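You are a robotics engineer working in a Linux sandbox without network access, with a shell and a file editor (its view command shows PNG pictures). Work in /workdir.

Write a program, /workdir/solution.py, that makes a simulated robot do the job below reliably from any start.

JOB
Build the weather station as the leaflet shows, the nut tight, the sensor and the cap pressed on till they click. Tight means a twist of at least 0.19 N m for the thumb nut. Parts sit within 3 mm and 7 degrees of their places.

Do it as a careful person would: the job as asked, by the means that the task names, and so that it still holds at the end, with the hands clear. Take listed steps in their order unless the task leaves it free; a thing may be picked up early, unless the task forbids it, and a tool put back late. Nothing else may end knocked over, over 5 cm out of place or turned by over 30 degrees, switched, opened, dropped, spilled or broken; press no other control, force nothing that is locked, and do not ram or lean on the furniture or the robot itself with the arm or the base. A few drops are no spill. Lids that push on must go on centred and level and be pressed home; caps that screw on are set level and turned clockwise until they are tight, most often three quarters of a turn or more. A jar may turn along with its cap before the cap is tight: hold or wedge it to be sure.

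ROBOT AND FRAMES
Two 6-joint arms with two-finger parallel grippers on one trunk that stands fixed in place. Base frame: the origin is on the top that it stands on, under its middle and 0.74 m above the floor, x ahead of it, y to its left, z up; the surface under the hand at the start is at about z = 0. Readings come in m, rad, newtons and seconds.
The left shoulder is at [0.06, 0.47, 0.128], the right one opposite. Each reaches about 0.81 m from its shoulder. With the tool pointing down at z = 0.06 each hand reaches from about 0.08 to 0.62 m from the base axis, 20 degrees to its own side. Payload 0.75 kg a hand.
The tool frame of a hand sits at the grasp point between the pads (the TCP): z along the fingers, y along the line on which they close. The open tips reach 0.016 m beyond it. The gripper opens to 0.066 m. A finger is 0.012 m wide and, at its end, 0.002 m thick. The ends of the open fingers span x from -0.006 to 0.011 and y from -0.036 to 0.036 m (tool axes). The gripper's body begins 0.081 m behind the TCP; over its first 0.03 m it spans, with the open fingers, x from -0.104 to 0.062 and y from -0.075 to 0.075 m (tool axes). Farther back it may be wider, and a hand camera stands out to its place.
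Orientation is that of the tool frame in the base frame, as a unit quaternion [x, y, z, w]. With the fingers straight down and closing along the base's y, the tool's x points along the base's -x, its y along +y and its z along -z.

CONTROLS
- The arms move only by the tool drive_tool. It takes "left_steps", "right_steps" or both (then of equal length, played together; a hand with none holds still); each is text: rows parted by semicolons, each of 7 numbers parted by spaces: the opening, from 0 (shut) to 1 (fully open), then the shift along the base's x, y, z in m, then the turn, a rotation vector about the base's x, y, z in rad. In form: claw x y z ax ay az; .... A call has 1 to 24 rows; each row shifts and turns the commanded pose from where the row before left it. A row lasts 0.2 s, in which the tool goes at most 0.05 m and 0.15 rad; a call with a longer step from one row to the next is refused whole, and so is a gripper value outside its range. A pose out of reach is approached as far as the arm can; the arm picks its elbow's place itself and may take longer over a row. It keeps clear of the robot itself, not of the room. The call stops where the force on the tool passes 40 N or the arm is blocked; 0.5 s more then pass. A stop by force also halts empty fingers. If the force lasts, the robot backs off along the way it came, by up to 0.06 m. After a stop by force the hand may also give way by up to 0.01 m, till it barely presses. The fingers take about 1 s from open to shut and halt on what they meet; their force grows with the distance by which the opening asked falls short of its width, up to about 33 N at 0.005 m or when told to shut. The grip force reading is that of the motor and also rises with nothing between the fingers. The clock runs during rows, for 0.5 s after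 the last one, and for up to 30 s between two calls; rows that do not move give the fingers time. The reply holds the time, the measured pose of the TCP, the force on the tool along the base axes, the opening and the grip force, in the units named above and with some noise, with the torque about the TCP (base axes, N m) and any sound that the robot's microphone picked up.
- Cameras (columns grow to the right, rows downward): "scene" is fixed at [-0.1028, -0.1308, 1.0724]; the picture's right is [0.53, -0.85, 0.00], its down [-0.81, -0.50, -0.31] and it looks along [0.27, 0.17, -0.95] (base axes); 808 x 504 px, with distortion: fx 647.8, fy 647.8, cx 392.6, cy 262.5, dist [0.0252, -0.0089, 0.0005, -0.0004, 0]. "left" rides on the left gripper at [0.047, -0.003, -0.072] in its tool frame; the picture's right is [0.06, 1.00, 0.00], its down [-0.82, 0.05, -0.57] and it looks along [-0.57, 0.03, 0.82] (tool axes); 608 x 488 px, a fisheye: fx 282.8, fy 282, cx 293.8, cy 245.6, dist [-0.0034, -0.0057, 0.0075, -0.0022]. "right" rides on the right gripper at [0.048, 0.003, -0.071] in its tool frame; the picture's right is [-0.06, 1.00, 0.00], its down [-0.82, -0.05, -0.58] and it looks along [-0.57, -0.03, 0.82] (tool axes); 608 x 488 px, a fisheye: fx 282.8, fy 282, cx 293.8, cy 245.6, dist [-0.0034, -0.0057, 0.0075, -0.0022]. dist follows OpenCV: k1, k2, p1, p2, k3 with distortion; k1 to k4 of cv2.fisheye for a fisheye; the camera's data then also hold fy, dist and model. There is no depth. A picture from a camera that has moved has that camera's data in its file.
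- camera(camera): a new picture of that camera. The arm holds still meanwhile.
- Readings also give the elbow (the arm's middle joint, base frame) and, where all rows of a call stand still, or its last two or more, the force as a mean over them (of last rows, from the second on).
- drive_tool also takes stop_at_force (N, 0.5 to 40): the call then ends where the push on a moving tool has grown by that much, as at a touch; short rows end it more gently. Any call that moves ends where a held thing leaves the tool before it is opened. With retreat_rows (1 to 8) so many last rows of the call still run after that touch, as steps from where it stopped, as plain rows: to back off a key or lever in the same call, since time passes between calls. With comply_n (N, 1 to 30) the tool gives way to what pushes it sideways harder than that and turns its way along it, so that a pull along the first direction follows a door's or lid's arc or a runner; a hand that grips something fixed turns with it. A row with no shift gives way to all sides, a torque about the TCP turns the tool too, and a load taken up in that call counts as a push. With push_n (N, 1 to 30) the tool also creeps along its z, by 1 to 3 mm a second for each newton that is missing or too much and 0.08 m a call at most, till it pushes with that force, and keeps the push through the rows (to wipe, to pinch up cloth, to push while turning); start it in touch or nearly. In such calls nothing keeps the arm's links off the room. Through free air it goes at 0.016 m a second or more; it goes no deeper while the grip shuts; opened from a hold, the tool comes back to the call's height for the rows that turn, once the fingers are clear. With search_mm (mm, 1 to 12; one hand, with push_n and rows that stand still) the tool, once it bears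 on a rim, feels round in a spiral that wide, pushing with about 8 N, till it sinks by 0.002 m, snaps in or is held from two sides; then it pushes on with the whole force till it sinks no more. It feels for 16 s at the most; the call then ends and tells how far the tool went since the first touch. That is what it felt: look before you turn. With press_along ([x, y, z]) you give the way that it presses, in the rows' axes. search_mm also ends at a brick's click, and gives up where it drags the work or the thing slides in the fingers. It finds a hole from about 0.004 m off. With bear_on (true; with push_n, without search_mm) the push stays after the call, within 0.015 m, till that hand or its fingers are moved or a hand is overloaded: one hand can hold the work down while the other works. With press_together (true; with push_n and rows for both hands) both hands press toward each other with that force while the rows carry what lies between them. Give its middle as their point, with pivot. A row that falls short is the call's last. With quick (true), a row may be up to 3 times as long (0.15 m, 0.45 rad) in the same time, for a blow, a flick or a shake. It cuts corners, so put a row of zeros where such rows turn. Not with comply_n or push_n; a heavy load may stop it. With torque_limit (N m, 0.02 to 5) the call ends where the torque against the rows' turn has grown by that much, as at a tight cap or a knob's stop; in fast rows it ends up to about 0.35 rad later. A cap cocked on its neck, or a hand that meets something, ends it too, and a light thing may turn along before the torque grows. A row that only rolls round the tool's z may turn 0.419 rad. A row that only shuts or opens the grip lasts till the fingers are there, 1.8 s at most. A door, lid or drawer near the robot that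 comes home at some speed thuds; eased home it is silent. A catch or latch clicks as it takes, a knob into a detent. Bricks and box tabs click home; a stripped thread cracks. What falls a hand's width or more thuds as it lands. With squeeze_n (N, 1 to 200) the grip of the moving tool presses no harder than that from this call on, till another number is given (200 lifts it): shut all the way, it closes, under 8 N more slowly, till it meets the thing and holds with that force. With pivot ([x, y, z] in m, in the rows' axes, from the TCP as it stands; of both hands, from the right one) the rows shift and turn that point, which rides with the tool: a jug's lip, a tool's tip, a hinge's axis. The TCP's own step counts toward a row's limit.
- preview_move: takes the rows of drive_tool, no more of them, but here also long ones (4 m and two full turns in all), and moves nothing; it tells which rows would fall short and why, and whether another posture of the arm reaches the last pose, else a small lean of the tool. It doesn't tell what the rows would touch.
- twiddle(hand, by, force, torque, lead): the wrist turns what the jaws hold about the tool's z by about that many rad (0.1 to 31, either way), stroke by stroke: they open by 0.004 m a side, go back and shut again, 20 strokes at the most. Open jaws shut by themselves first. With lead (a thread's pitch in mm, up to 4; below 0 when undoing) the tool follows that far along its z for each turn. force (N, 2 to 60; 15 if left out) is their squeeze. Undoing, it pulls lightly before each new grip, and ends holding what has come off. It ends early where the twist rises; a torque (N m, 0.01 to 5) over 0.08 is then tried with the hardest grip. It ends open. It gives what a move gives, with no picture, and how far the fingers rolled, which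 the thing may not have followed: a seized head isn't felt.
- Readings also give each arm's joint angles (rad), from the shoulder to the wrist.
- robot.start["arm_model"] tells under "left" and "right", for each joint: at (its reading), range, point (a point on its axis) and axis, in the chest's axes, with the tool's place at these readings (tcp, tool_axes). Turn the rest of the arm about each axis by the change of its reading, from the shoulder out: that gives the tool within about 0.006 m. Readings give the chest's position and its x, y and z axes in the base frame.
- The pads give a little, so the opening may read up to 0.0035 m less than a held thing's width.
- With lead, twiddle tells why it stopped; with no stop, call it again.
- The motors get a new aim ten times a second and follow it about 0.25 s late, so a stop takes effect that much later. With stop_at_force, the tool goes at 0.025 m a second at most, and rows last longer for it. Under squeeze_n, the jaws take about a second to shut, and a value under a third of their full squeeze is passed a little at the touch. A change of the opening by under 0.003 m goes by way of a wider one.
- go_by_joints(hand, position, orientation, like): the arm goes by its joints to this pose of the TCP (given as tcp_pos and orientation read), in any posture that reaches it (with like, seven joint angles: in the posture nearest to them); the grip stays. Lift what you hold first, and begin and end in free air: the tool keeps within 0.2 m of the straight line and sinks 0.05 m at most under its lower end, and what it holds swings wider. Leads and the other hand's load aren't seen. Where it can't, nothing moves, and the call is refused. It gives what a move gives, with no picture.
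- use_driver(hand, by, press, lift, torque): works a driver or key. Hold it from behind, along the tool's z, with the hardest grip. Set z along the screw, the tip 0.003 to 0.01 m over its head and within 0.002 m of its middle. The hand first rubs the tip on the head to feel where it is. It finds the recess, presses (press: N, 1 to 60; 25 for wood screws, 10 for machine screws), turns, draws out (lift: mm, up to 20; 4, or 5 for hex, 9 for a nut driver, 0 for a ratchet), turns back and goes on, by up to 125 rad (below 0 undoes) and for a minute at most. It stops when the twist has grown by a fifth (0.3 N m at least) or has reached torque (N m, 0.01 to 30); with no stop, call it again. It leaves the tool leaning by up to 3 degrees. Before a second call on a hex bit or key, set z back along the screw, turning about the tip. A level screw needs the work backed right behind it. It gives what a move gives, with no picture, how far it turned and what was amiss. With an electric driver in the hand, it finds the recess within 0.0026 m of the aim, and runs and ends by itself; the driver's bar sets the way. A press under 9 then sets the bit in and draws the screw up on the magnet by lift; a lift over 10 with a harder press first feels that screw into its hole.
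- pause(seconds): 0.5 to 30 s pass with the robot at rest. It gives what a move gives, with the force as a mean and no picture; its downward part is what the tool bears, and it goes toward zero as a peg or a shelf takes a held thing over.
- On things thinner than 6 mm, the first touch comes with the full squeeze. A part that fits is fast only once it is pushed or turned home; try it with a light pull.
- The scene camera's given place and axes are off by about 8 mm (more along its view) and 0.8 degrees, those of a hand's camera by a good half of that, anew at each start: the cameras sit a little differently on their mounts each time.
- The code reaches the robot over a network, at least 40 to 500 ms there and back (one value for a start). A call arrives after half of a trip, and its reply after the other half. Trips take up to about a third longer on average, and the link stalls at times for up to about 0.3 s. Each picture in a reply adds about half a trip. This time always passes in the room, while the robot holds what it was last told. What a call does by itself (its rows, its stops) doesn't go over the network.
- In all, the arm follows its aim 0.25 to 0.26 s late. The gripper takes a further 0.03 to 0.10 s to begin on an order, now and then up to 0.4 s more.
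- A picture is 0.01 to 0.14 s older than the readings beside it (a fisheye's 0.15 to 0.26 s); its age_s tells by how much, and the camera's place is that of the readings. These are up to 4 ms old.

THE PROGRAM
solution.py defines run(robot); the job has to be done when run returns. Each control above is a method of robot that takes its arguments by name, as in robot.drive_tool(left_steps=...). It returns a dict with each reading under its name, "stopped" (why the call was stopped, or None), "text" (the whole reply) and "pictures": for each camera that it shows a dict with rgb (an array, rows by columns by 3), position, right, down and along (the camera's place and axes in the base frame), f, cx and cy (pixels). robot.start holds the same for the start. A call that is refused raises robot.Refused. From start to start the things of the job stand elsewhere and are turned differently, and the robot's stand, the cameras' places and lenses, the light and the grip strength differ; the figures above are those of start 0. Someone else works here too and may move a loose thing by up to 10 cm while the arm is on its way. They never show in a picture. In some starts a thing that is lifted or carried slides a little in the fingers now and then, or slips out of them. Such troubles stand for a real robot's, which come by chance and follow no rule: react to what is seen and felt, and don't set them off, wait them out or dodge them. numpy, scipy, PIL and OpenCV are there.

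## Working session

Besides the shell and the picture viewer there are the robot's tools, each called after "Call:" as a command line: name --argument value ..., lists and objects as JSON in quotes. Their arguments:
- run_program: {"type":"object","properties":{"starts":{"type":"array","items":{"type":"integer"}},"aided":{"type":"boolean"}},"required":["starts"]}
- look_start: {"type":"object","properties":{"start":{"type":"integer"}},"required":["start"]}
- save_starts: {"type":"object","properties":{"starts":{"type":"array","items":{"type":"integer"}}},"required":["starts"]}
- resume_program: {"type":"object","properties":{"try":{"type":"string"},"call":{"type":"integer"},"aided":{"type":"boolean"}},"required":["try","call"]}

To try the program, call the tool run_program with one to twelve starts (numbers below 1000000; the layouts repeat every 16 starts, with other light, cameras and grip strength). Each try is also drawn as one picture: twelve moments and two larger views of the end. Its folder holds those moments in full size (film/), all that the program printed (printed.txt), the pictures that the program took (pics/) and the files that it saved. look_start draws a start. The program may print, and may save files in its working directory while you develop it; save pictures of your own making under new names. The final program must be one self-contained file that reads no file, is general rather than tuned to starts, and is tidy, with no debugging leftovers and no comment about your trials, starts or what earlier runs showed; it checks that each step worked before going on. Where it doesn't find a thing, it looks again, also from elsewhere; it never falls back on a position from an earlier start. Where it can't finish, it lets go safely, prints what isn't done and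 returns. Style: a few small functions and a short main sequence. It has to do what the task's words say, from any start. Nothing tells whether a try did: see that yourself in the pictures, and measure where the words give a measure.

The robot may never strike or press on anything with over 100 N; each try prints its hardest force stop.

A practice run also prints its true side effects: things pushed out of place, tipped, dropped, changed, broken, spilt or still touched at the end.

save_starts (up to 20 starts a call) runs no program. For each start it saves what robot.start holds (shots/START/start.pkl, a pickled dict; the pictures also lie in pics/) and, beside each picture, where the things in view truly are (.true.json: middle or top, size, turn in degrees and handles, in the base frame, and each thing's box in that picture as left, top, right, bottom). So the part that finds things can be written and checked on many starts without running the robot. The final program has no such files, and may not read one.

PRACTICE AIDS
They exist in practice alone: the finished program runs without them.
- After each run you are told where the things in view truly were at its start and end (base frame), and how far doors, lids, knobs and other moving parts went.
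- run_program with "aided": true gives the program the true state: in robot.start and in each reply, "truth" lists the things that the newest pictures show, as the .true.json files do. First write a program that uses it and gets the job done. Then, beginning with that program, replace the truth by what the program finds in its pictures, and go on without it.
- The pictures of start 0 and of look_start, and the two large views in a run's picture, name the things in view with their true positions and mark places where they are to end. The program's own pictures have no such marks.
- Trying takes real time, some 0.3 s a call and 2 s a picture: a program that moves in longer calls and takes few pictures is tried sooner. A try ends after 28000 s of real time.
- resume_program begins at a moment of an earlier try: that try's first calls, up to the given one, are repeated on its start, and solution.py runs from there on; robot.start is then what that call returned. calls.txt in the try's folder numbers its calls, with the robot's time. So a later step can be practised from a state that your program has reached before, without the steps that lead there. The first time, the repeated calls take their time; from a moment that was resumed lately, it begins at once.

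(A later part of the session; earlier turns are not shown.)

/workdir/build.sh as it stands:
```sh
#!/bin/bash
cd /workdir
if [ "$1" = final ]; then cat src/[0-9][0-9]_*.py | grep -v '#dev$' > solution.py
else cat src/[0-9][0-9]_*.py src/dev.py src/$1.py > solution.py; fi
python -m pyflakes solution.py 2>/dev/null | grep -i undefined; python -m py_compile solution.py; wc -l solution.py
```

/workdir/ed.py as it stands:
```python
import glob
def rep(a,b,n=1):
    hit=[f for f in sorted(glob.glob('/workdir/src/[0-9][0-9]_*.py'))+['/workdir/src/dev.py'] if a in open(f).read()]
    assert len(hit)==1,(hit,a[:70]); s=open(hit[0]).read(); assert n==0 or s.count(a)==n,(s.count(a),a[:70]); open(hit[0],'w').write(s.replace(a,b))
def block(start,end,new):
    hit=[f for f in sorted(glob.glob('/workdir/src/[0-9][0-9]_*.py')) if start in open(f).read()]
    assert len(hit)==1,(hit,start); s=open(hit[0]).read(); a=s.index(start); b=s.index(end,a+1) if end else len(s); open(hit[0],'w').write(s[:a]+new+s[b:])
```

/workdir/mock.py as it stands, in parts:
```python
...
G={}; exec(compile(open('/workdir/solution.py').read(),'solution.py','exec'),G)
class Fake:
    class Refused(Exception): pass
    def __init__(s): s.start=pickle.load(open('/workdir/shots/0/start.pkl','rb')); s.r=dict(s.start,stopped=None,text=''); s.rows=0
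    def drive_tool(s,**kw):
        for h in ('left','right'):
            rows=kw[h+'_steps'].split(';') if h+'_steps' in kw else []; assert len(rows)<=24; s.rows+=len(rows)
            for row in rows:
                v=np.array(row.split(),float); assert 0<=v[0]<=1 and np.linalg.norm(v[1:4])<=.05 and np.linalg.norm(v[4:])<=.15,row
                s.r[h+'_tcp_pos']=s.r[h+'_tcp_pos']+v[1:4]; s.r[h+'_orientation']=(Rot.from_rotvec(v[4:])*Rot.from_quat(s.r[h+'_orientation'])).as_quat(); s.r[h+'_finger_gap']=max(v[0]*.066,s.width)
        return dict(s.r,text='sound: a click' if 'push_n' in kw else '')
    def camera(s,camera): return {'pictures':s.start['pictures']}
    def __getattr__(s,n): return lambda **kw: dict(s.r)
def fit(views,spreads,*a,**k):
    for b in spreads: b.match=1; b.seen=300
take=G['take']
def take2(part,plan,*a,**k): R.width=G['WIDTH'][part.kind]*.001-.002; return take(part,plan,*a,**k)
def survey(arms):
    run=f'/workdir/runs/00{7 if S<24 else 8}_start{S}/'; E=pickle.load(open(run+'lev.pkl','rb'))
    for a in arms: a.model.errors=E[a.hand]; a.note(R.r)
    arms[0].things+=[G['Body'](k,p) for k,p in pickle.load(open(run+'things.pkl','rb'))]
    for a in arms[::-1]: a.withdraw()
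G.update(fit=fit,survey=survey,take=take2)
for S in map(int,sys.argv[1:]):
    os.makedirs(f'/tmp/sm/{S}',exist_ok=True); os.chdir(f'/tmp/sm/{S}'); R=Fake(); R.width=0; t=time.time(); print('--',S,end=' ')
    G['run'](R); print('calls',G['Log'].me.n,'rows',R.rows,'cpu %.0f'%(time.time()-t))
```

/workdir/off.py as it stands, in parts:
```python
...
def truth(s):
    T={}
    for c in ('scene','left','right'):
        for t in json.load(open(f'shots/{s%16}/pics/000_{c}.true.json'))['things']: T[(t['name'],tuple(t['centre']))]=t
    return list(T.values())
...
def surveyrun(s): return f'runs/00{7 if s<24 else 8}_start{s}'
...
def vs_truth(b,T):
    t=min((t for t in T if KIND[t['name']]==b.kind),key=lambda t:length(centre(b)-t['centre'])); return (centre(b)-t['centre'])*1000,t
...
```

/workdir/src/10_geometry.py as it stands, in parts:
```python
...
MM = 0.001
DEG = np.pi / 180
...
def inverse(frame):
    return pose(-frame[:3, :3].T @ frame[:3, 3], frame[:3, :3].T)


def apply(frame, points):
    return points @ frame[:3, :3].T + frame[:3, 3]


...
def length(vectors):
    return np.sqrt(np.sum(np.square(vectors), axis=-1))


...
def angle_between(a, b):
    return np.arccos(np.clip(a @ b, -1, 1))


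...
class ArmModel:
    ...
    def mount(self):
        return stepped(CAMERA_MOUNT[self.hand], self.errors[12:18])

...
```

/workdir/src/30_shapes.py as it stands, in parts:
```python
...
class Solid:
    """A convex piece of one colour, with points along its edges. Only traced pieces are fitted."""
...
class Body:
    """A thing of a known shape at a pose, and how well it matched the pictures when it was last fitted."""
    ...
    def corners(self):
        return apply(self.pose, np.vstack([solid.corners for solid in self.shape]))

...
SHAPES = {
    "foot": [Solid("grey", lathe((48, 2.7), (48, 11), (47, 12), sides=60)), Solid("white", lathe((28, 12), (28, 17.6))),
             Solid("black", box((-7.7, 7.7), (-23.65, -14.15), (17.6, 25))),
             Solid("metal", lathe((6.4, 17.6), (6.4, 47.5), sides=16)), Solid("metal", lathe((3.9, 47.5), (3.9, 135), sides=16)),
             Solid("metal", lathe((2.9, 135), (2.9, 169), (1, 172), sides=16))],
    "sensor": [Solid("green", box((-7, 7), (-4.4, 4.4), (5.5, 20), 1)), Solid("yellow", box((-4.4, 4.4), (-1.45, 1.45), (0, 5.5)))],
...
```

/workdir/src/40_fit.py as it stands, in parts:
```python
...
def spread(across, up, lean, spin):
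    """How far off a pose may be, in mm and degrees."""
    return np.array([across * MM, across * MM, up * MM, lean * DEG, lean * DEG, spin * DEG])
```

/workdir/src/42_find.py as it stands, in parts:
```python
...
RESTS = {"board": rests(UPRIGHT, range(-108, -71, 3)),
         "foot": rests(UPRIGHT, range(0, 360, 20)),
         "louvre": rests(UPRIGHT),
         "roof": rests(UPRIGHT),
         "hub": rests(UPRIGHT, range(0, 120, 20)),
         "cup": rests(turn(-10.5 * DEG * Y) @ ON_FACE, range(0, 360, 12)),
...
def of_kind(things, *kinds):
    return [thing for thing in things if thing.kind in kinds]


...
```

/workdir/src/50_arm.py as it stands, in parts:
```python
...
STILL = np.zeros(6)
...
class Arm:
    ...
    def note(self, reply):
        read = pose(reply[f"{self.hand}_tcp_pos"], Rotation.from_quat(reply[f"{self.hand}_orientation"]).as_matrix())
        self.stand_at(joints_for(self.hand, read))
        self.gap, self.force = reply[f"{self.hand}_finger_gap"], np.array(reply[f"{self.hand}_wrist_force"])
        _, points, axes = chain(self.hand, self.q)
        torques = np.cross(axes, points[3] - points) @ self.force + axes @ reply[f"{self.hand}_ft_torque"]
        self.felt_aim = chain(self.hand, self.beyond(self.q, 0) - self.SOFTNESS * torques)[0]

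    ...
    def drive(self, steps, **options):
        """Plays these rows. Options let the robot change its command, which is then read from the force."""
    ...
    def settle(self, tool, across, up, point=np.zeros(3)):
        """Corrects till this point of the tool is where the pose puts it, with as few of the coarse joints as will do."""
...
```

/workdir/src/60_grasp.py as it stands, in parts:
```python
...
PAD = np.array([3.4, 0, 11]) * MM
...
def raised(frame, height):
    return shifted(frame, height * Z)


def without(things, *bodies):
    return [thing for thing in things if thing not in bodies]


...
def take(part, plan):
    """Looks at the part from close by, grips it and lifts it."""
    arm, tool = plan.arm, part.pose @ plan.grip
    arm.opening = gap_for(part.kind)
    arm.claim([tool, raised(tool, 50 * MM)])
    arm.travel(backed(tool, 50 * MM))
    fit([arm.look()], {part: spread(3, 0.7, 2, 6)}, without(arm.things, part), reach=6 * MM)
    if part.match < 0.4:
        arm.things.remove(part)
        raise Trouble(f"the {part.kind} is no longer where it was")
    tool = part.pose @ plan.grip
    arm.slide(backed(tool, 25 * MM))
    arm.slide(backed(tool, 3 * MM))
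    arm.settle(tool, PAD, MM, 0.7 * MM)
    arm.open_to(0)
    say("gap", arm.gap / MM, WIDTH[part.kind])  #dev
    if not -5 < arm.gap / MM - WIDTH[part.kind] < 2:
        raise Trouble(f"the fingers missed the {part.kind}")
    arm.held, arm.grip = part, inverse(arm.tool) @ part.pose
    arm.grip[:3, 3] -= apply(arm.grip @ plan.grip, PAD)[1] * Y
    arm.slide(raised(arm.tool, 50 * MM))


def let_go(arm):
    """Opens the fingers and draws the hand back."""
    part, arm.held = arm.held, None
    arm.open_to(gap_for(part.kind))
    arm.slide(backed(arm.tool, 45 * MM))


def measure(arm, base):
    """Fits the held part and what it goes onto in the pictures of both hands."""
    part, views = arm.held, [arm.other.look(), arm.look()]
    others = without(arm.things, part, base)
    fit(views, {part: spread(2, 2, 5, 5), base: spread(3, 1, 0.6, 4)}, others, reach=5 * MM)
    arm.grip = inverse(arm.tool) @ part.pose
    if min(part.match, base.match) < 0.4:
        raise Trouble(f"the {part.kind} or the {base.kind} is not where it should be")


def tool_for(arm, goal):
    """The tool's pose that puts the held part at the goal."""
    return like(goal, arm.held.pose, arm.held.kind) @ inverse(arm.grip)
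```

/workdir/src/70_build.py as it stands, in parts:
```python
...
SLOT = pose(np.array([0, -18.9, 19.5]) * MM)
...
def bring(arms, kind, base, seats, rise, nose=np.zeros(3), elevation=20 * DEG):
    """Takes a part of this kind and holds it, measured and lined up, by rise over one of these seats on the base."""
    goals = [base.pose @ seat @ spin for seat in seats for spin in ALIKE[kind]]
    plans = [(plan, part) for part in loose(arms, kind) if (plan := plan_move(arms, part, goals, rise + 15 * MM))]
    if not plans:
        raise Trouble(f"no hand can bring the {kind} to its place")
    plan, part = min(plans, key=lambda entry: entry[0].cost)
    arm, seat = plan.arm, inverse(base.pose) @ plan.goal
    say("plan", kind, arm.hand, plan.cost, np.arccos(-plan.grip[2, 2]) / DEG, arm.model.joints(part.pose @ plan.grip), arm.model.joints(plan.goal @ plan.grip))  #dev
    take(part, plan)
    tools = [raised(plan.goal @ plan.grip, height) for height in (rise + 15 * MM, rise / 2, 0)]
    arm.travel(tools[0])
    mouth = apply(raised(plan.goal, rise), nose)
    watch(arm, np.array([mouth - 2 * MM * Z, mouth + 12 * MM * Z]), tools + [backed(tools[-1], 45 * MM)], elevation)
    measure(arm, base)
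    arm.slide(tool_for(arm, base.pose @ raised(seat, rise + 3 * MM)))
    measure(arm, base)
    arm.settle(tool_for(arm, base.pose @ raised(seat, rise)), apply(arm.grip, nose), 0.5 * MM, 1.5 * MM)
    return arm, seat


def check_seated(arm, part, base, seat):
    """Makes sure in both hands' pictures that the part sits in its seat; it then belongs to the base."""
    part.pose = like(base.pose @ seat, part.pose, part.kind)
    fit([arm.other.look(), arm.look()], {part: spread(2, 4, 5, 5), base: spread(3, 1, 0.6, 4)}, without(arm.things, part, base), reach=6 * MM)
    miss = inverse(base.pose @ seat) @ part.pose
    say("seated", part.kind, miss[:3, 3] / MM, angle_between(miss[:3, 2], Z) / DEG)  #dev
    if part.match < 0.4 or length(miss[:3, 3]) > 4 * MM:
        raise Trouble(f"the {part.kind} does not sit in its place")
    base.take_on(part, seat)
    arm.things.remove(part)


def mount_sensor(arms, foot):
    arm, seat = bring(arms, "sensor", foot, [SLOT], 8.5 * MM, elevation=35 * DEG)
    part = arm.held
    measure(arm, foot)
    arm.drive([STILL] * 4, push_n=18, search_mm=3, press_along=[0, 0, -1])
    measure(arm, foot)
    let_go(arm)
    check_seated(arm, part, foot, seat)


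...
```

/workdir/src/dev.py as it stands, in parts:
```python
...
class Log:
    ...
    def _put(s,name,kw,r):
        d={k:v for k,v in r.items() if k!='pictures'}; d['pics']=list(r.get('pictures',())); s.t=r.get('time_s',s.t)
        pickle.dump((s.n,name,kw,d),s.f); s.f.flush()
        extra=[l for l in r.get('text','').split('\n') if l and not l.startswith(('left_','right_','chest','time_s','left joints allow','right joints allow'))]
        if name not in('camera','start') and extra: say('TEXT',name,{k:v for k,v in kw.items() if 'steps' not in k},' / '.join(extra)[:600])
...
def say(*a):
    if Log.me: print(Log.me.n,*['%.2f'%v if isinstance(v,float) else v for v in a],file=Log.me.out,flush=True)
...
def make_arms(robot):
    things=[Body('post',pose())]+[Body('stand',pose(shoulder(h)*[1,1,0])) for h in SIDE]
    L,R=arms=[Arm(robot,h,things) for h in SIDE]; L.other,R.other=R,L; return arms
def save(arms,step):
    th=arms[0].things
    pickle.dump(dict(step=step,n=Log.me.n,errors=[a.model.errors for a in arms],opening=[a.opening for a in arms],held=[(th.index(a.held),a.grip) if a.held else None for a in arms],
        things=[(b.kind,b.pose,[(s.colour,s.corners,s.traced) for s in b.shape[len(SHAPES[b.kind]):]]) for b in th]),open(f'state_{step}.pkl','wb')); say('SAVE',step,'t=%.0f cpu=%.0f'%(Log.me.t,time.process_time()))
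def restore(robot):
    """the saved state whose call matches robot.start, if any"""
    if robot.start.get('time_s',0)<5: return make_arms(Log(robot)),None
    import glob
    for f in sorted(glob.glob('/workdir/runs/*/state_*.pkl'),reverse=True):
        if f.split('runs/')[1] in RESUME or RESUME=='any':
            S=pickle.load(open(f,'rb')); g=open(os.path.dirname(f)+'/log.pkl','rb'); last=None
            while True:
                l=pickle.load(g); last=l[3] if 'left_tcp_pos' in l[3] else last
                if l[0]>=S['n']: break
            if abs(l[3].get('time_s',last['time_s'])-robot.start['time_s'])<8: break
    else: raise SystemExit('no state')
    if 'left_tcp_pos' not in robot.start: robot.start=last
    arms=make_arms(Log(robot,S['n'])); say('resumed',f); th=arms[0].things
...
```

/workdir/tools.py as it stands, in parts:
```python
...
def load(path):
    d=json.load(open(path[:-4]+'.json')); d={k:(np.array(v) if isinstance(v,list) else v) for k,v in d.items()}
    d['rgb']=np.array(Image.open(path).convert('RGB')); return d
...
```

View /workdir/v/a.png

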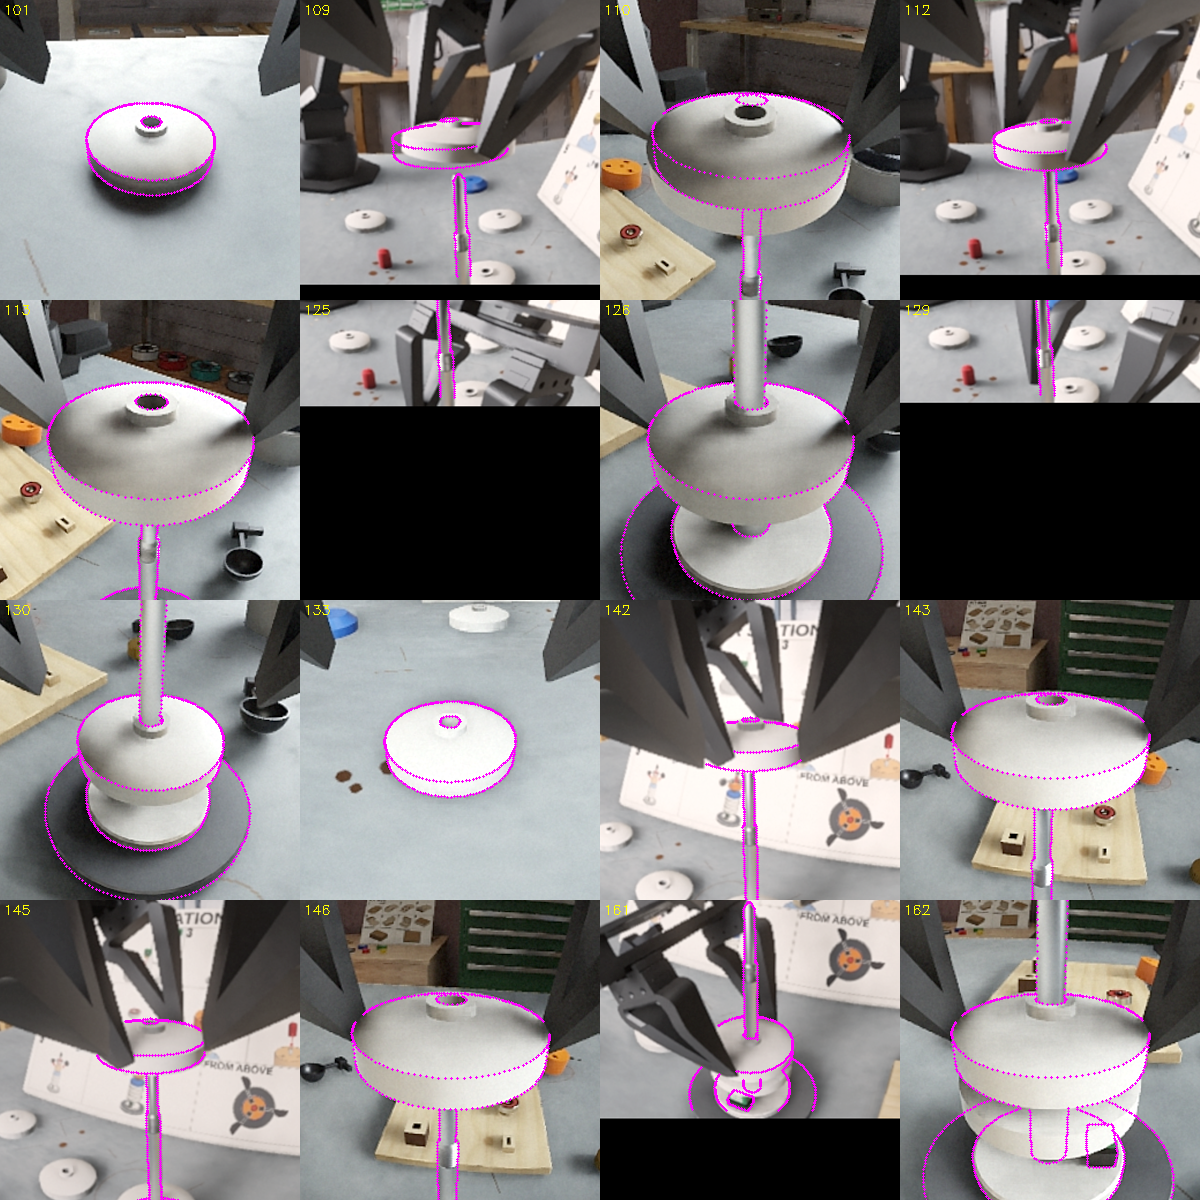

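```bash
cd /workdir && cat a5.py; export OMP_NUM_THREADS=1; (python a5.py 16 17 18 19 20 21 22 23 > o1 2>&1 & python a5.py 24 25 26 27 28 29 30 31 > o2 2>&1; wait); cut -c1-330 o1 o2 | head -70
```

```text
exec(open('off.py').read()); cv2.setNumThreads(1)
for s in map(int,sys.argv[1:]):
    M,W=surveyed(s,'lev'); W=W[:30]; T=truth(s); t=time.time(); m=pickle.load(open(surveyrun(s)+'/m.pkl','rb'))
    things=[Body('post',pose())]+[Body('stand',pose(shoulder(h)*[1,1,0])) for h in SIDE]+[find_leaflet(landmarks(W,m))]; chart=table_maps(W,things); out=[]; t1=time.time()
    for kind in ['board',*PARTS]:
        n=PARTS.get(kind,1); F=find(W,chart,kind,n,things); things+=F
        if kind=='board': chart=table_maps(W,things)
        out.append(kind[:3]+' '+' '.join('%d'%(b.match*100)+('#%d'%b.rank if b.rank>n else '')+('' if (length(vs_truth(b,T)[0])<18) else '!!%d'%length(vs_truth(b,T)[0])) for i,b in enumerate(F))+' MISSING'*(len(F)<n))
    pickle.dump([(b.kind,b.pose) for b in things[3:]],open(surveyrun(s)+'/things.pkl','wb'))
    print(s,'%.0fs'%(time.time()-t),' '.join(out))
16 15s boa 96 foo 92 lou 90 92 91 89 roo 100 hub 99 cup 88 83 80#5 bea 89#2 nut 99 cap 100#2 sen 89
17 14s boa 89 foo 82 lou 93 89 91 92 roo 97 hub 99 cup 97 92 78 bea 90 nut 82 cap 95 sen 77
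18 20s boa 96 foo 86 lou 94 93 92 92 roo 94 hub 99 cup 97 80 66#6 bea 84 nut 97 cap 100#9 sen 78
19 12s boa 92 foo 84 lou 88 90 92 90 roo 96 hub 99 cup 92 82 88 bea 90#3 nut 98 cap 100 sen 85
20 18s boa 93 foo 90 lou 96 93 91 89 roo 100 hub 99 cup 95 85 63#4 bea 91 nut 98 cap 98 sen 82
21 14s boa 90 foo 90 lou 96 90 91 91 roo 98 hub 99 cup 98 91 85 bea 91 nut 99 cap 97 sen 79
22 15s boa 87 foo 88 lou 95 96 94 86 roo 95 hub 99 cup 94 76 88#4 bea 87#3 nut 93 cap 100#6 sen 77
23 18s boa 90 foo 87 lou 78 74 67#5 65 roo 95 hub 97 cup 96 80 68#5 bea 95 nut 92 cap 97 sen 87
24 15s boa 94 foo 84 lou 96 96 96 92 roo 99 hub 99 cup 84 99 77 bea 88 nut 99 cap 97 sen 81
25 14s boa 92 foo 89 lou 95 93 95 84 roo 98 hub 99 cup 95 85 75 bea 87 nut 94 cap 100#13 sen 100
26 14s boa 94 foo 90 lou 96 93 94 93 roo 99 hub 99 cup 95 80 95 bea 91 nut 94 cap 96 sen 78
27 13s boa 96 foo 84!!73 lou 97 88 89 91 roo 100 hub 99 cup 94 89 75 bea 85 nut 97 cap 87#9 sen 77
28 19s boa 88 foo 87 lou 94 97 89 88 roo 99 hub 85 cup 80 88 97#4 bea 67 nut 93 cap 76#19 sen 69#3
29 18s boa 90 foo 89 lou 87 92 86 89 roo 98 hub 95 cup 83 90 65#6 bea 93#4 nut 92#2 cap 97#4 sen 81
30 21s boa 90 foo 89 lou 96 92 90 87 roo 97 hub 99 cup 98 78 58#14 bea 92#4 nut 97 cap 100#9 sen 79
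31 17s boa 90 foo 91 lou 95 91 93 95 roo 98 hub 99 cup 96 95 74#5 bea 76 nut 100 cap 100 sen 88
```

```bash
cd /workdir && cat > b2.py <<'EOF'
from off import *
np.set_printoptions(precision=1)
E={}
for s in range(16,32):
    T=truth(s)
    for k,p in pickle.load(open(surveyrun(s)+'/things.pkl','rb')):
        b=Body(k,p); d,t=vs_truth(b,T)
        if k in RESTS: lean=min(angle_between(p[2,:3],r[2]) for r in RESTS[k])/DEG
        else: lean=0
        E.setdefault(k,[]).append(np.r_[s,d,lean,b.corners()[:,2].min()*1e3])
for k,e in E.items():
    e=np.array(e); m=np.median(e[:,1:],0); print(k,'med',m,'mad',1.5*np.median(abs(e[:,1:]-m),0))
    if k not in('leaflet','board'):
        for r in e:
            if length(r[1:4]-m[:3])>(4 if k!='cup' else 7) or r[4]>7: print('     ',r)
EOF
python b2.py
```

```text
leaflet med [-3.3  5.2  0.   0.  -1.4] mad [3.7 5.9 0.  0.  0. ]
board med [-0.3  0.6 -1.6  0.6 -2.3] mad [3.3 2.8 0.6 0.4 0.9]
foot med [-0.3  0.6 -0.8  0.3  1.7] mad [4.2 2.4 0.3 0.2 0.5]
      [16.  -2.5 -3.9 -1.5  0.6  0.7]
      [17.  -5.7 -0.6 -0.8  0.2  1.7]
      [19.   3.7  2.4 -1.6  0.1  1. ]
      [22.   2.7 -1.9 -0.1  0.   2.6]
      [27.  67.9 28.2 -1.   0.4  1.4]
      [28.  -4.9 -1.   0.8  0.3  3.3]
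      [30.  -4.6  0.6 -0.2  0.3  2.3]
louvre med [-1.   0.3  0.2  0.8 -0.2] mad [3.5 3.1 1.  0.6 0.8]
      [16.  -2.5 -3.9  0.   0.6 -0.3]
      [17.  -6.1 -0.3 -0.2  0.8 -0.6]
      [17.  -5.7 -0.4 -0.1  1.3 -0.7]
      [17.  -6.2 -1.4  0.   0.4 -0.2]
      [17.  -5.7 -0.3  0.4  0.8  0. ]
      [18.   2.2  2.9  0.8  1.9 -0.1]
      [18.   2.7  1.6 -1.   0.2 -1.1]
      [18.   3.4  2.4  1.   1.2  0.4]
      [18.   2.8  1.9  0.4  0.6  0.1]
      [19.   3.3  4.  -1.2  1.1 -1.8]
      [21.  -4.4  2.6  0.1  0.6 -0.2]
      [21.  -5.   4.1 -1.3  1.2 -1.9]
      [21.  -6.5  3.5 -0.8  0.4 -1. ]
      [21.  -1.8  4.  -2.1  0.5 -2.3]
      [22.   4.1 -1.3  0.4  0.4  0.2]
      [22.   3.5 -1.9  0.6  0.4  0.4]
      [22.   5.2 -2.   0.6  0.6  0.3]
      [22.   3.9 -3.2 -0.5  1.  -1. ]
      [23.  -1.8 -0.7  3.8  8.3 -0.2]
      [25.  -1.5  4.5 -0.3  0.2 -0.4]
      [25.   1.7  4.5 -0.8  0.8 -1.2]
      [27.   5.7 -4.3  0.1  0.2  0. ]
      [27.   4.4 -2.   1.1  2.   0.1]
      [27.   6.8 -2.2  1.1  2.   0.2]
      [27.   5.5 -2.9  0.1  1.4 -0.6]
      [28.  -4.4 -2.  -0.4  1.4 -1. ]
      [28.  -5.5 -1.5  1.5  1.2  1. ]
      [29.   1.3 -2.8 -1.8  1.2 -2.4]
      [30.  -5.8  0.8  1.2  0.5  0.9]
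      [30.  -5.6  0.9  0.1  0.3 -0.1]
      [30.  -5.9  0.2  1.4  0.8  1. ]
      [30.  -5.6  1.6 -0.9  0.3 -1. ]
roof med [-1.1  1.  -0.7  1.3 -1.3] mad [4.2 3.  0.9 0.9 0.8]
      [16.  -2.  -3.7 -1.1  1.7 -1.9]
      [21.  -5.9  2.8 -0.7  3.4 -2.3]
      [22.   3.4 -0.6  0.1  3.7 -1.6]
      [27.   8.  -2.6 -1.8  3.1 -3.3]
      [28.  -4.3 -2.   0.5  0.9  0. ]
      [29.   1.5 -2.5 -0.9  1.5 -1.6]
      [30.  -6.6  1.2  0.6  3.1 -0.9]
hub med [-0.3  0.2 -1.3  0.8 -0.4] mad [3.9 1.9 1.3 0.7 2.1]
      [16.  -5.  -5.3 -2.   0.6 -1.7]
      [17.  -7.4 -0.9 -1.1 14.1 -0.6]
      [18.   5.   1.5  1.8  1.   1.8]
      [19.   5.   2.3 -2.5  0.3  8.9]
      [20.  -2.4  0.2 -0.1 15.5 -0.2]
      [22.   0.5 -1.  -0.1 19.2  0.5]
      [23.  -0.8  0.2 -4.8 14.6 -4.5]
      [25.   5.5  2.9 -0.6  0.7 10.6]
      [26.  -2.5 -4.  -1.5  0.4 -1.1]
      [27.   3.  -5.  -0.9  0.3 -0.6]
      [28.  -2.2  0.  -3.4 21.  -3.5]
      [30.  -4.5  0.4 -2.2  0.8 -2.1]
      [31.   2.2  0.9 -0.3 14.8 -0.1]
cup med [-0.7 -0.3 -0.8  1.8 -0.8] mad [4.9 3.6 1.6 1.4 1.6]
      [16.  -3.2 -1.9  0.8 13.1  1.1]
      [16.  -5.9 -7.  -2.8  1.8 -2.4]
      [18.   5.   4.   1.1  4.  10.1]
      [23.  -3.1 -0.7 -1.9  8.8 -2.2]
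      [25.   4.6  1.7  0.2 15.  -0. ]
      [26.  -4.4 -5.1  0.1 14.2  0.8]
      [29.  -0.8 -5.1 -2.   9.9 -2.3]
      [30.  -4.8 -2.1 -2.3  9.2 -2.4]
bearing med [-0.8  0.5 -1.1  2.4 15.9] mad [4.5 2.5 0.6 1.6 0.8]
      [16.  -4.1 -4.5 -0.8  0.9 16.5]
      [17.  -6.7 -1.  -1.4  6.  15. ]
      [18.   3.8  1.1  0.   2.2 17.1]
      [19.   4.7  2.1 -2.6  2.6 14.4]
      [25.   4.6  3.  -1.1  0.5 16.3]
      [27.   1.6 -3.9 -0.7  3.5 16.2]
      [28.  -3.9  0.5 -2.9  8.9 12.9]
nut med [-1.5  0.5 -0.3  2.7 -0.4] mad [4.4 2.4 0.7 2.1 0.5]
      [16.  -3.7 -3.7  0.   0.4 -0. ]
      [17.  -7.1 -1.2  0.1  3.6 -0.4]
      [18.   3.6  1.2  0.4  5.7 -0.3]
      [19.   3.7  3.5 -2.3  1.1 -2.5]
      [24.   3.2  1.  -0.4  0.4 10.6]
      [25.   3.1  2.5 -0.3  2.4 -0.6]
      [27.   2.2 -3.  -0.1  1.5 -0.3]
      [29.  -1.6 -3.8 -1.3  5.9 -2.1]
      [31.   2.7  2.1 -1.  25.1 -0.8]
cap med [-0.7  0.3 -1.   1.9 -1.1] mad [3.6 2.7 1.2 1.7 1.4]
      [17.  -5.9  0.   0.2  0.7  0.1]
      [18.   3.5  1.6  0.6  3.3  0.3]
      [19.   5.5  4.8 -2.7  0.7 -2.8]
      [22.   2.5 -2.2 -0.4  3.7 -0.8]
      [24.   3.3  0.6 -0.2  2.1 -0.4]
      [25.   6.7  5.8 -1.5  1.2 -1.6]
      [27.  -0.9 -5.9 -1.   1.1 -1.2]
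      [28.  -4.9 -0.1  1.3  4.3  0.8]
      [30.  -4.8  1.3 -1.8  3.  -2.2]
      [31.  -0.5  4.4 -1.7  2.4 -2. ]
sensor med [-0.8  0.8 -1.   2.8 -0.8] mad [4.  3.7 1.  1.7 1.8]
      [16.  -4.6 -5.5 -2.2  1.3 -2.3]
      [17.  -6.4 -1.9 -1.2  3.2 -1.4]
      [18.   4.   1.7  3.1  2.7  2.9]
      [19.   2.6  3.4 -1.1  1.6 -1.1]
      [23.  -2.1  0.7 -3.5  9.1 -3.8]
      [24.   3.5  1.4 -0.3  1.6 -0.4]
      [25.   6.9  2.5  0.3  2.9  0.7]
      [26.  -1.  -3.3 -1.   3.9 -1.3]
      [27.   4.2 -3.7 -0.3  5.8 -0.7]
```

```bash
cd /workdir && cat > p.py <<'EOF'
from ed import *
rep('arm.settle(tool, PAD, MM, 0.7 * MM)','arm.settle(tool, MM, 0.7 * MM, PAD)')
rep('apply(arm.grip, nose), 0.5 * MM, 1.5 * MM)','0.5 * MM, 1.5 * MM, apply(arm.grip, nose))')
rep('{part: spread(3, 0.7, 2, 6)}, without(arm.things, part), reach=6 * MM)','{part: spread(3, 1, 2, 6)}, without(arm.things, part))')
rep('{part: spread(2, 2, 5, 5), base: spread(3, 1, 0.6, 4)}, others, reach=5 * MM)','{part: spread(2.5, 2.5, 5, 5), base: spread(3, 1, 0.6, 4)}, others)')
rep('without(arm.things, part, base), reach=6 * MM)','without(arm.things, part, base))')
s=open('src/dev.py').read(); a=s.index('def save(')
s=s[:a]+'''def save(arms,step):
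    th=arms[0].things; st=dict(Log.me.start); st['pictures']={k:{a:b for a,b in p.items() if a!='rgb'} for k,p in st['pictures'].items()}
    pickle.dump(dict(step=step,n=Log.me.n,t=Log.me.t,start=st,last=Log.me.last,aims=[a.aim for a in arms],errors=[a.model.errors for a in arms],opening=[a.opening for a in arms],held=[(th.index(a.held),a.grip) if a.held else None for a in arms],
        things=[(b.kind,b.pose,[(s.colour,s.corners,s.traced) for s in b.shape[len(SHAPES[b.kind]):]]) for b in th]),open(f'state_{step}.pkl','wb')); say('SAVE',step,'t=%.0f cpu=%.0f'%(Log.me.t,time.process_time()))
def restore(robot):
    if robot.start.get('time_s',9)<5: return make_arms(Log(robot)),None
    F=open('/workdir/load.txt').read().split(); SS=[pickle.load(open('/workdir/runs/'+f.replace(':','/state_')+'.pkl','rb')) for f in F]
    S=min(SS,key=lambda S:length(np.array(S['last']['left_tcp_pos'])-robot.start['left_tcp_pos'])+length(np.array(S['last']['right_tcp_pos'])-robot.start['right_tcp_pos']) if 'left_tcp_pos' in robot.start else abs(S['t']-robot.start.get('time_s',0)))
    now=robot.start if 'left_tcp_pos' in robot.start else S['last']; log=Log(robot,S['n']); log.start=S['start']; log.last=now
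    arms=make_arms(log); say('resumed',F[[s is S for s in SS].index(True)],(np.array(now['left_tcp_pos'])-S['last']['left_tcp_pos'])/MM,(np.array(now['right_tcp_pos'])-S['last']['right_tcp_pos'])/MM); th=arms[0].things
    th[:]=[Body(k,p,SHAPES[k]+[Solid(c,P/MM,t) for c,P,t in e]) for k,p,e in S['things']]
    for a,e,o,h,aim in zip(arms,S['errors'],S['opening'],S['held'],S['aims']):
        a.model.errors=e; a.opening=o; a.aim=aim
        if h: a.held,a.grip=th[h[0]],h[1]
        a.note(now)
    return arms,S['step']
'''
s=s.replace("s.t=r.get('time_s',s.t)","s.t=r.get('time_s',s.t); s.last=d if 'left_tcp_pos' in d else s.__dict__.get('last')")
open('src/dev.py','w').write(s)
rep('''[SLOT], 8.5 * MM, elevation=35 * DEG)
    part = arm.held
    measure(arm, foot)
    arm.drive([STILL] * 4, push_n=18, search_mm=3, press_along=[0, 0, -1])
    measure(arm, foot)
''','''[SLOT], 8.5 * MM)
    part = arm.held
    measure(arm, foot)
    arm.settle(tool_for(arm, foot.pose @ raised(seat, 7 * MM)), 0.4 * MM, MM, arm.grip[:3, 3])
    save(arms, "over")  #dev
    reply = arm.drive([STILL] * 4, push_n=18, search_mm=3, press_along=[0, 0, -1])
    say("pushed", reply.get("heard"), arm.force, (inverse(foot.pose) @ part.pose)[:3, 3] / MM)  #dev
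    reply = arm.drive([STILL] * 10, push_n=28, press_along=[0, 0, -1])
    say("pushed", reply.get("heard"), arm.force, (inverse(foot.pose) @ part.pose)[:3, 3] / MM)  #dev
''')
EOF
python p.py; cat > src/e8.py <<'EOF'
def run(robot):
    arms,step=restore(robot)
    if step is None: survey(arms); save(arms,0)
    say(' '.join('%s %d'%(b.kind,b.match*100) for b in arms[0].things[4:]))
    foot=of_kind(arms[0].things,'foot')[0]
    steps=[(mount_sensor,)]+[(stack,'louvre',(44.2+16*k)*MM) for k in range(4)]+[(stack,'roof',108.2*MM),(thread_on,'nut',124*MM)]
    for k,(f,*a) in enumerate(steps):
        try: f(arms,foot,*a); arms[0].drive([STILL]); save(arms,k+1)
        except Trouble as e:
            say('TROUBLE',e); print(k,e)
            for arm in arms:
                if arm.held: let_go(arm)
            if k: break
EOF
./build.sh e8; export OMP_NUM_THREADS=1; python mock.py 17 19 26 27 29 2>&1 | tail -20 | cut -c1-200
```

```text
1354 solution.py
-- 17 6 the left arm cannot follow a straight line there
calls 247 rows 2413 cpu 8
-- 19 0 the left arm cannot follow a straight line there
2 the left arm finds no free way
calls 81 rows 890 cpu 5
-- 26 0 the right arm cannot follow a straight line there
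calls 292 rows 3011 cpu 10
-- 27 6 no hand can bring the nut to its place
calls 277 rows 2765 cpu 7
-- 29 2 the right arm cannot follow a straight line there
calls 94 rows 939 cpu 3
```

```bash
cd /workdir && cat > p.py <<'EOF'
s=open('mock.py').read(); a=s.index('class Fake'); b=s.index('def fit(')
s=s[:a]+'''class Fake:
    class Refused(Exception): pass
    def __init__(s):
        s.start=pickle.load(open('/workdir/shots/0/start.pkl','rb')); s.rows=0; s.cmd={}; s.mount={}; s.T={}
        for h in ('left','right'): s.start[h+'_wrist_force']=s.start[h+'_ft_torque']=np.zeros(3)
        s.r=dict(s.start,stopped=None,text='')
        for h in ('left','right'):
            s.T[h]=T=G['pose'](s.r[h+'_tcp_pos'],Rot.from_quat(s.r[h+'_orientation']).as_matrix()); q=G['joints_for'](h,T)
            s.cmd[h]=G['chain'](h,q-s.sag(h,q))[0]; s.mount[h]=G['inverse'](T)@G['stated_camera'](s.start['pictures'][h])
    def sag(s,h,q): return G['Arm'].SAG*G['weight_torques'](*G['chain'](h,q))
    def drive_tool(s,**kw):
        for h in ('left','right'):
            rows=kw[h+'_steps'].split(';') if h+'_steps' in kw else []; assert len(rows)<=24; s.rows+=len(rows)
            for row in rows:
                v=np.array(row.split(),float); assert 0<=v[0]<=1 and np.linalg.norm(v[1:4])<=.05 and np.linalg.norm(v[4:])<=.15,row
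                s.cmd[h]=G['stepped'](s.cmd[h],v[1:]); s.r[h+'_finger_gap']=max(v[0]*.066,s.width)
            q0=q=G['joints_for'](h,s.cmd[h])
            for _ in range(3): q=q0+s.sag(h,q)
            s.T[h]=T=G['chain'](h,q)[0]; s.r[h+'_tcp_pos']=T[:3,3]; s.r[h+'_orientation']=Rot.from_matrix(T[:3,:3]).as_quat()
        return dict(s.r,heard=['click'] if 'push_n' in kw else [])
    def camera(s,camera):
        C=s.T[camera]@s.mount[camera]; return {'pictures':{camera:dict(s.start['pictures'][camera],position=C[:3,3],right=C[:3,0],down=C[:3,1],along=C[:3,2])}}
    def __getattr__(s,n): return lambda **kw: dict(s.r)
'''+s[b:]
open('mock.py','w').write(s)
EOF
python p.py; export OMP_NUM_THREADS=1; (python mock.py 16 17 18 19 20 21 22 23 > o1 2>&1 & python mock.py 24 25 26 27 28 29 30 31 > o2 2>&1; wait); cat o1 o2 | cut -c1-200
```

```text
solution.py:1231: RuntimeWarning: invalid value encountered in arccos
  say("plan", kind, arm.hand, plan.cost, np.arccos(-plan.grip[2, 2]) / DEG, arm.model.joints(part.pose @ plan.grip), arm.model.joints(plan.goal @ plan.grip))  #dev
-- 16 6 no hand can bring the nut to its place
calls 186 rows 1167 cpu 4
-- 17 calls 203 rows 1221 cpu 4
-- 18 calls 204 rows 1242 cpu 4
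-- 19 calls 208 rows 1302 cpu 5
-- 20 calls 203 rows 1202 cpu 4
-- 21 calls 198 rows 1121 cpu 4
-- 22 1 the right arm finds no free way
calls 40 rows 255 cpu 3
-- 23 0 no hand can bring the sensor to its place
6 no hand can bring the nut to its place
calls 153 rows 928 cpu 4
solution.py:1231: RuntimeWarning: invalid value encountered in arccos
  say("plan", kind, arm.hand, plan.cost, np.arccos(-plan.grip[2, 2]) / DEG, arm.model.joints(part.pose @ plan.grip), arm.model.joints(plan.goal @ plan.grip))  #dev
-- 24 0 no hand can bring the sensor to its place
calls 174 rows 996 cpu 3
-- 25 0 no hand can bring the sensor to its place
4 no hand can bring the louvre to its place
calls 100 rows 650 cpu 2
-- 26 calls 201 rows 1144 cpu 4
-- 27 6 no hand can bring the nut to its place
calls 186 rows 1162 cpu 4
-- 28 6 no hand can bring the nut to its place
calls 182 rows 1046 cpu 4
-- 29 6 no hand can bring the nut to its place
calls 181 rows 1042 cpu 4
-- 30 0 no hand can bring the sensor to its place
calls 172 rows 1024 cpu 4
-- 31 0 no hand can bring the sensor to its place
calls 173 rows 982 cpu 4
```

Call:
run_program --starts '[17,19,26]'

```text
start 17: the program ran to its end; ended at 567 s after 304 calls; force stops 1, the hardest at 40 N; side effects: ws nut is still touched; picture: runs/013_start17/film.png
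truly, at the start (base frame, m): mast foot middle [0.308, 0.021, 0.086], turned -87.0 degrees; louvre dish middle [0.07, 0.132, 0.008], turned -28.0 degrees; louvre dish middle [0.329, 0.132, 0.008], turned 164.0 degrees; louvre dish middle [0.364, 0.256, 0.008], turned -5.0 degrees; louvre dish middle [0.183, 0.271, 0.008], turned 106.0 degrees; roof dish middle [0.338, 0.394, 0.008], turned 155.0 degrees; ball bearing middle [0.264, -0.151, 0.021], turned -90.0 degrees; rotor hub middle [0.207, -0.259, 0.017], turned -142.0 degrees; wind cup middle [0.481, -0.195, 0.008], turned 58.0 degrees; wind cup middle [0.192, 0.035, 0.008], turned 29.0 degrees; wind cup middle [0.12, -0.097, 0.008], turned 102.0 degrees; humidity sensor middle [0.395, -0.05, 0.01], turned 14.0 degrees; thumb nut middle [0.173, -0.085, 0.007], turned 1.0 degrees; mast cap middle [0.226, 0.169, 0.012], turned -102.0 degrees; parts board middle [0.302, -0.196, 0.014], turned -90.0 degrees; leaflet middle [0.546, 0.119, 0.133], turned -85.0 degrees
truly, at the end (base frame, m): mast foot middle [0.308, 0.021, 0.086], turned -85.0 degrees; louvre dish middle [0.308, 0.021, 0.052], turned -40.0 degrees; louvre dish middle [0.307, 0.021, 0.084], turned -103.0 degrees; louvre dish middle [0.307, 0.021, 0.1], turned -3.0 degrees; louvre dish middle [0.308, 0.021, 0.068], turned 81.0 degrees; roof dish middle [0.307, 0.021, 0.116], turned 129.0 degrees; ball bearing middle [0.264, -0.151, 0.021], turned -90.0 degrees; rotor hub middle [0.207, -0.259, 0.017], turned -142.0 degrees; wind cup middle [0.481, -0.195, 0.008], turned 58.0 degrees; wind cup middle [0.192, 0.035, 0.008], turned 29.0 degrees; wind cup middle [0.12, -0.097, 0.008], turned 102.0 degrees; humidity sensor middle [0.289, 0.019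, 0.03], turned -85.0 degrees; thumb nut middle [0.308, 0.021, 0.138], turned 22.0 degrees; mast cap middle [0.226, 0.169, 0.012], turned -102.0 degrees; leaflet middle [0.546, 0.119, 0.133], turned -85.0 degrees; parts board middle [0.302, -0.196, 0.014], turned -90.0 degrees

start 19: the program ran to its end; ended at 309 s after 138 calls; force stops 1, the hardest at 40 N; side effects: none; picture: runs/013_start19/film.png
truly, at the start (base frame, m): mast foot middle [0.127, -0.011, 0.086], turned 92.0 degrees; louvre dish middle [0.263, 0.012, 0.008], turned -95.0 degrees; louvre dish middle [-0.003, 0.167, 0.008], turned -122.0 degrees; louvre dish middle [0.069, 0.285, 0.008], turned 107.0 degrees; louvre dish middle [0.171, 0.247, 0.008], turned 75.0 degrees; roof dish middle [0.278, 0.332, 0.008], turned -17.0 degrees; ball bearing middle [0.107, -0.2, 0.021], turned -90.0 degrees; rotor hub middle [0.151, -0.27, 0.022], turned -169.0 degrees; wind cup middle [-0.084, -0.245, 0.008], turned -152.0 degrees; wind cup middle [0.309, -0.292, 0.008], turned -83.0 degrees; wind cup middle [0.275, -0.212, 0.008], turned 17.0 degrees; humidity sensor middle [0.232, 0.065, 0.01], turned -35.0 degrees; thumb nut middle [0.238, -0.104, 0.007], turned 120.0 degrees; mast cap middle [0.301, -0.408, 0.012], turned 121.0 degrees; leaflet middle [0.432, 0.043, 0.133], turned -96.0 degrees; parts board middle [0.145, -0.245, 0.014], turned -90.0 degrees
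truly, at the end (base frame, m): mast foot middle [0.129, -0.016, 0.086], turned 87.0 degrees; louvre dish middle [0.263, 0.012, 0.008], turned -95.0 degrees; louvre dish middle [0.129, -0.016, 0.052], turned 78.0 degrees; louvre dish middle [0.069, 0.285, 0.008], turned 107.0 degrees; louvre dish middle [0.171, 0.247, 0.008], turned 75.0 degrees; roof dish middle [0.278, 0.332, 0.008], turned -17.0 degrees; ball bearing middle [0.107, -0.2, 0.021], turned -90.0 degrees; rotor hub middle [0.151, -0.27, 0.022], turned -169.0 degrees; wind cup middle [-0.084, -0.245, 0.008], turned -152.0 degrees; wind cup middle [0.309, -0.292, 0.008], turned -83.0 degrees; wind cup middle [0.275, -0.212, 0.008], turned 17.0 degrees; humidity sensor middle [0.149, -0.048, 0.017], turned -10.0 degrees; thumb nut middle [0.238, -0.104, 0.007], turned 120.0 degrees; mast cap middle [0.301, -0.408, 0.012], turned 121.0 degrees; parts board middle [0.145, -0.245, 0.014], turned -90.0 degrees; leaflet middle [0.432, 0.043, 0.133], turned -96.0 degrees
0 the left arm was stopped: stopped in row 1 (left hand): the force on the tool passed its limit at 40 N (the readings are from after the stop); the commanded pose is now the measured one
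2 the fingers missed the louvre

start 26: the program ran to its end; ended at 245 s after 111 calls; force stops 1, the hardest at 44 N; side effects: none; picture: runs/013_start26/film.png
truly, at the start (base frame, m): mast foot middle [0.223, 0.023, 0.086], turned 63.0 degrees; louvre dish middle [0.231, 0.142, 0.008], turned -4.0 degrees; louvre dish middle [0.34, 0.161, 0.008], turned -133.0 degrees; louvre dish middle [0.204, 0.33, 0.008], turned -90.0 degrees; louvre dish middle [0.366, 0.365, 0.008], turned 9.0 degrees; roof dish middle [0.279, 0.341, 0.008], turned 80.0 degrees; ball bearing middle [0.257, -0.15, 0.021], turned -90.0 degrees; rotor hub middle [0.411, -0.213, 0.011], turned -150.0 degrees; wind cup middle [0.336, -0.385, 0.008], turned -166.0 degrees; wind cup middle [0.442, -0.029, 0.008], turned 100.0 degrees; wind cup middle [0.226, -0.326, 0.009], turned -50.0 degrees; humidity sensor middle [0.369, -0.004, 0.01], turned -72.0 degrees; thumb nut middle [0.174, -0.192, 0.007], turned 126.0 degrees; mast cap middle [0.107, -0.145, 0.012], turned 180.0 degrees; parts board middle [0.295, -0.195, 0.014], turned -90.0 degrees; leaflet middle [0.588, -0.081, 0.133], turned -89.0 degrees
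truly, at the end (base frame, m): mast foot middle [0.223, 0.023, 0.086], turned 63.0 degrees; louvre dish middle [0.231, 0.142, 0.008], turned -4.0 degrees; louvre dish middle [0.34, 0.161, 0.008], turned -133.0 degrees; louvre dish middle [0.204, 0.33, 0.008], turned -90.0 degrees; louvre dish middle [0.366, 0.365, 0.008], turned 9.0 degrees; roof dish middle [0.279, 0.341, 0.008], turned 80.0 degrees; ball bearing middle [0.257, -0.15, 0.021], turned -90.0 degrees; rotor hub middle [0.411, -0.213, 0.011], turned -150.0 degrees; wind cup middle [0.442, -0.029, 0.008], turned 100.0 degrees; wind cup middle [0.226, -0.326, 0.009], turned -50.0 degrees; humidity sensor middle [0.258, 0.004, 0.017], turned 46.0 degrees; thumb nut middle [0.174, -0.192, 0.007], turned 126.0 degrees; mast cap middle [0.107, -0.145, 0.012], turned 180.0 degrees; parts board middle [0.295, -0.195, 0.014], turned -90.0 degrees; leaflet middle [0.588, -0.081, 0.133], turned -89.0 degrees
0 the sensor does not sit in its place
1 the left arm was stopped: stopped in row 3 (left hand): the force on the tool passed its limit at 44 N (the readings are from after the stop); the commanded pose is now the measured one
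```

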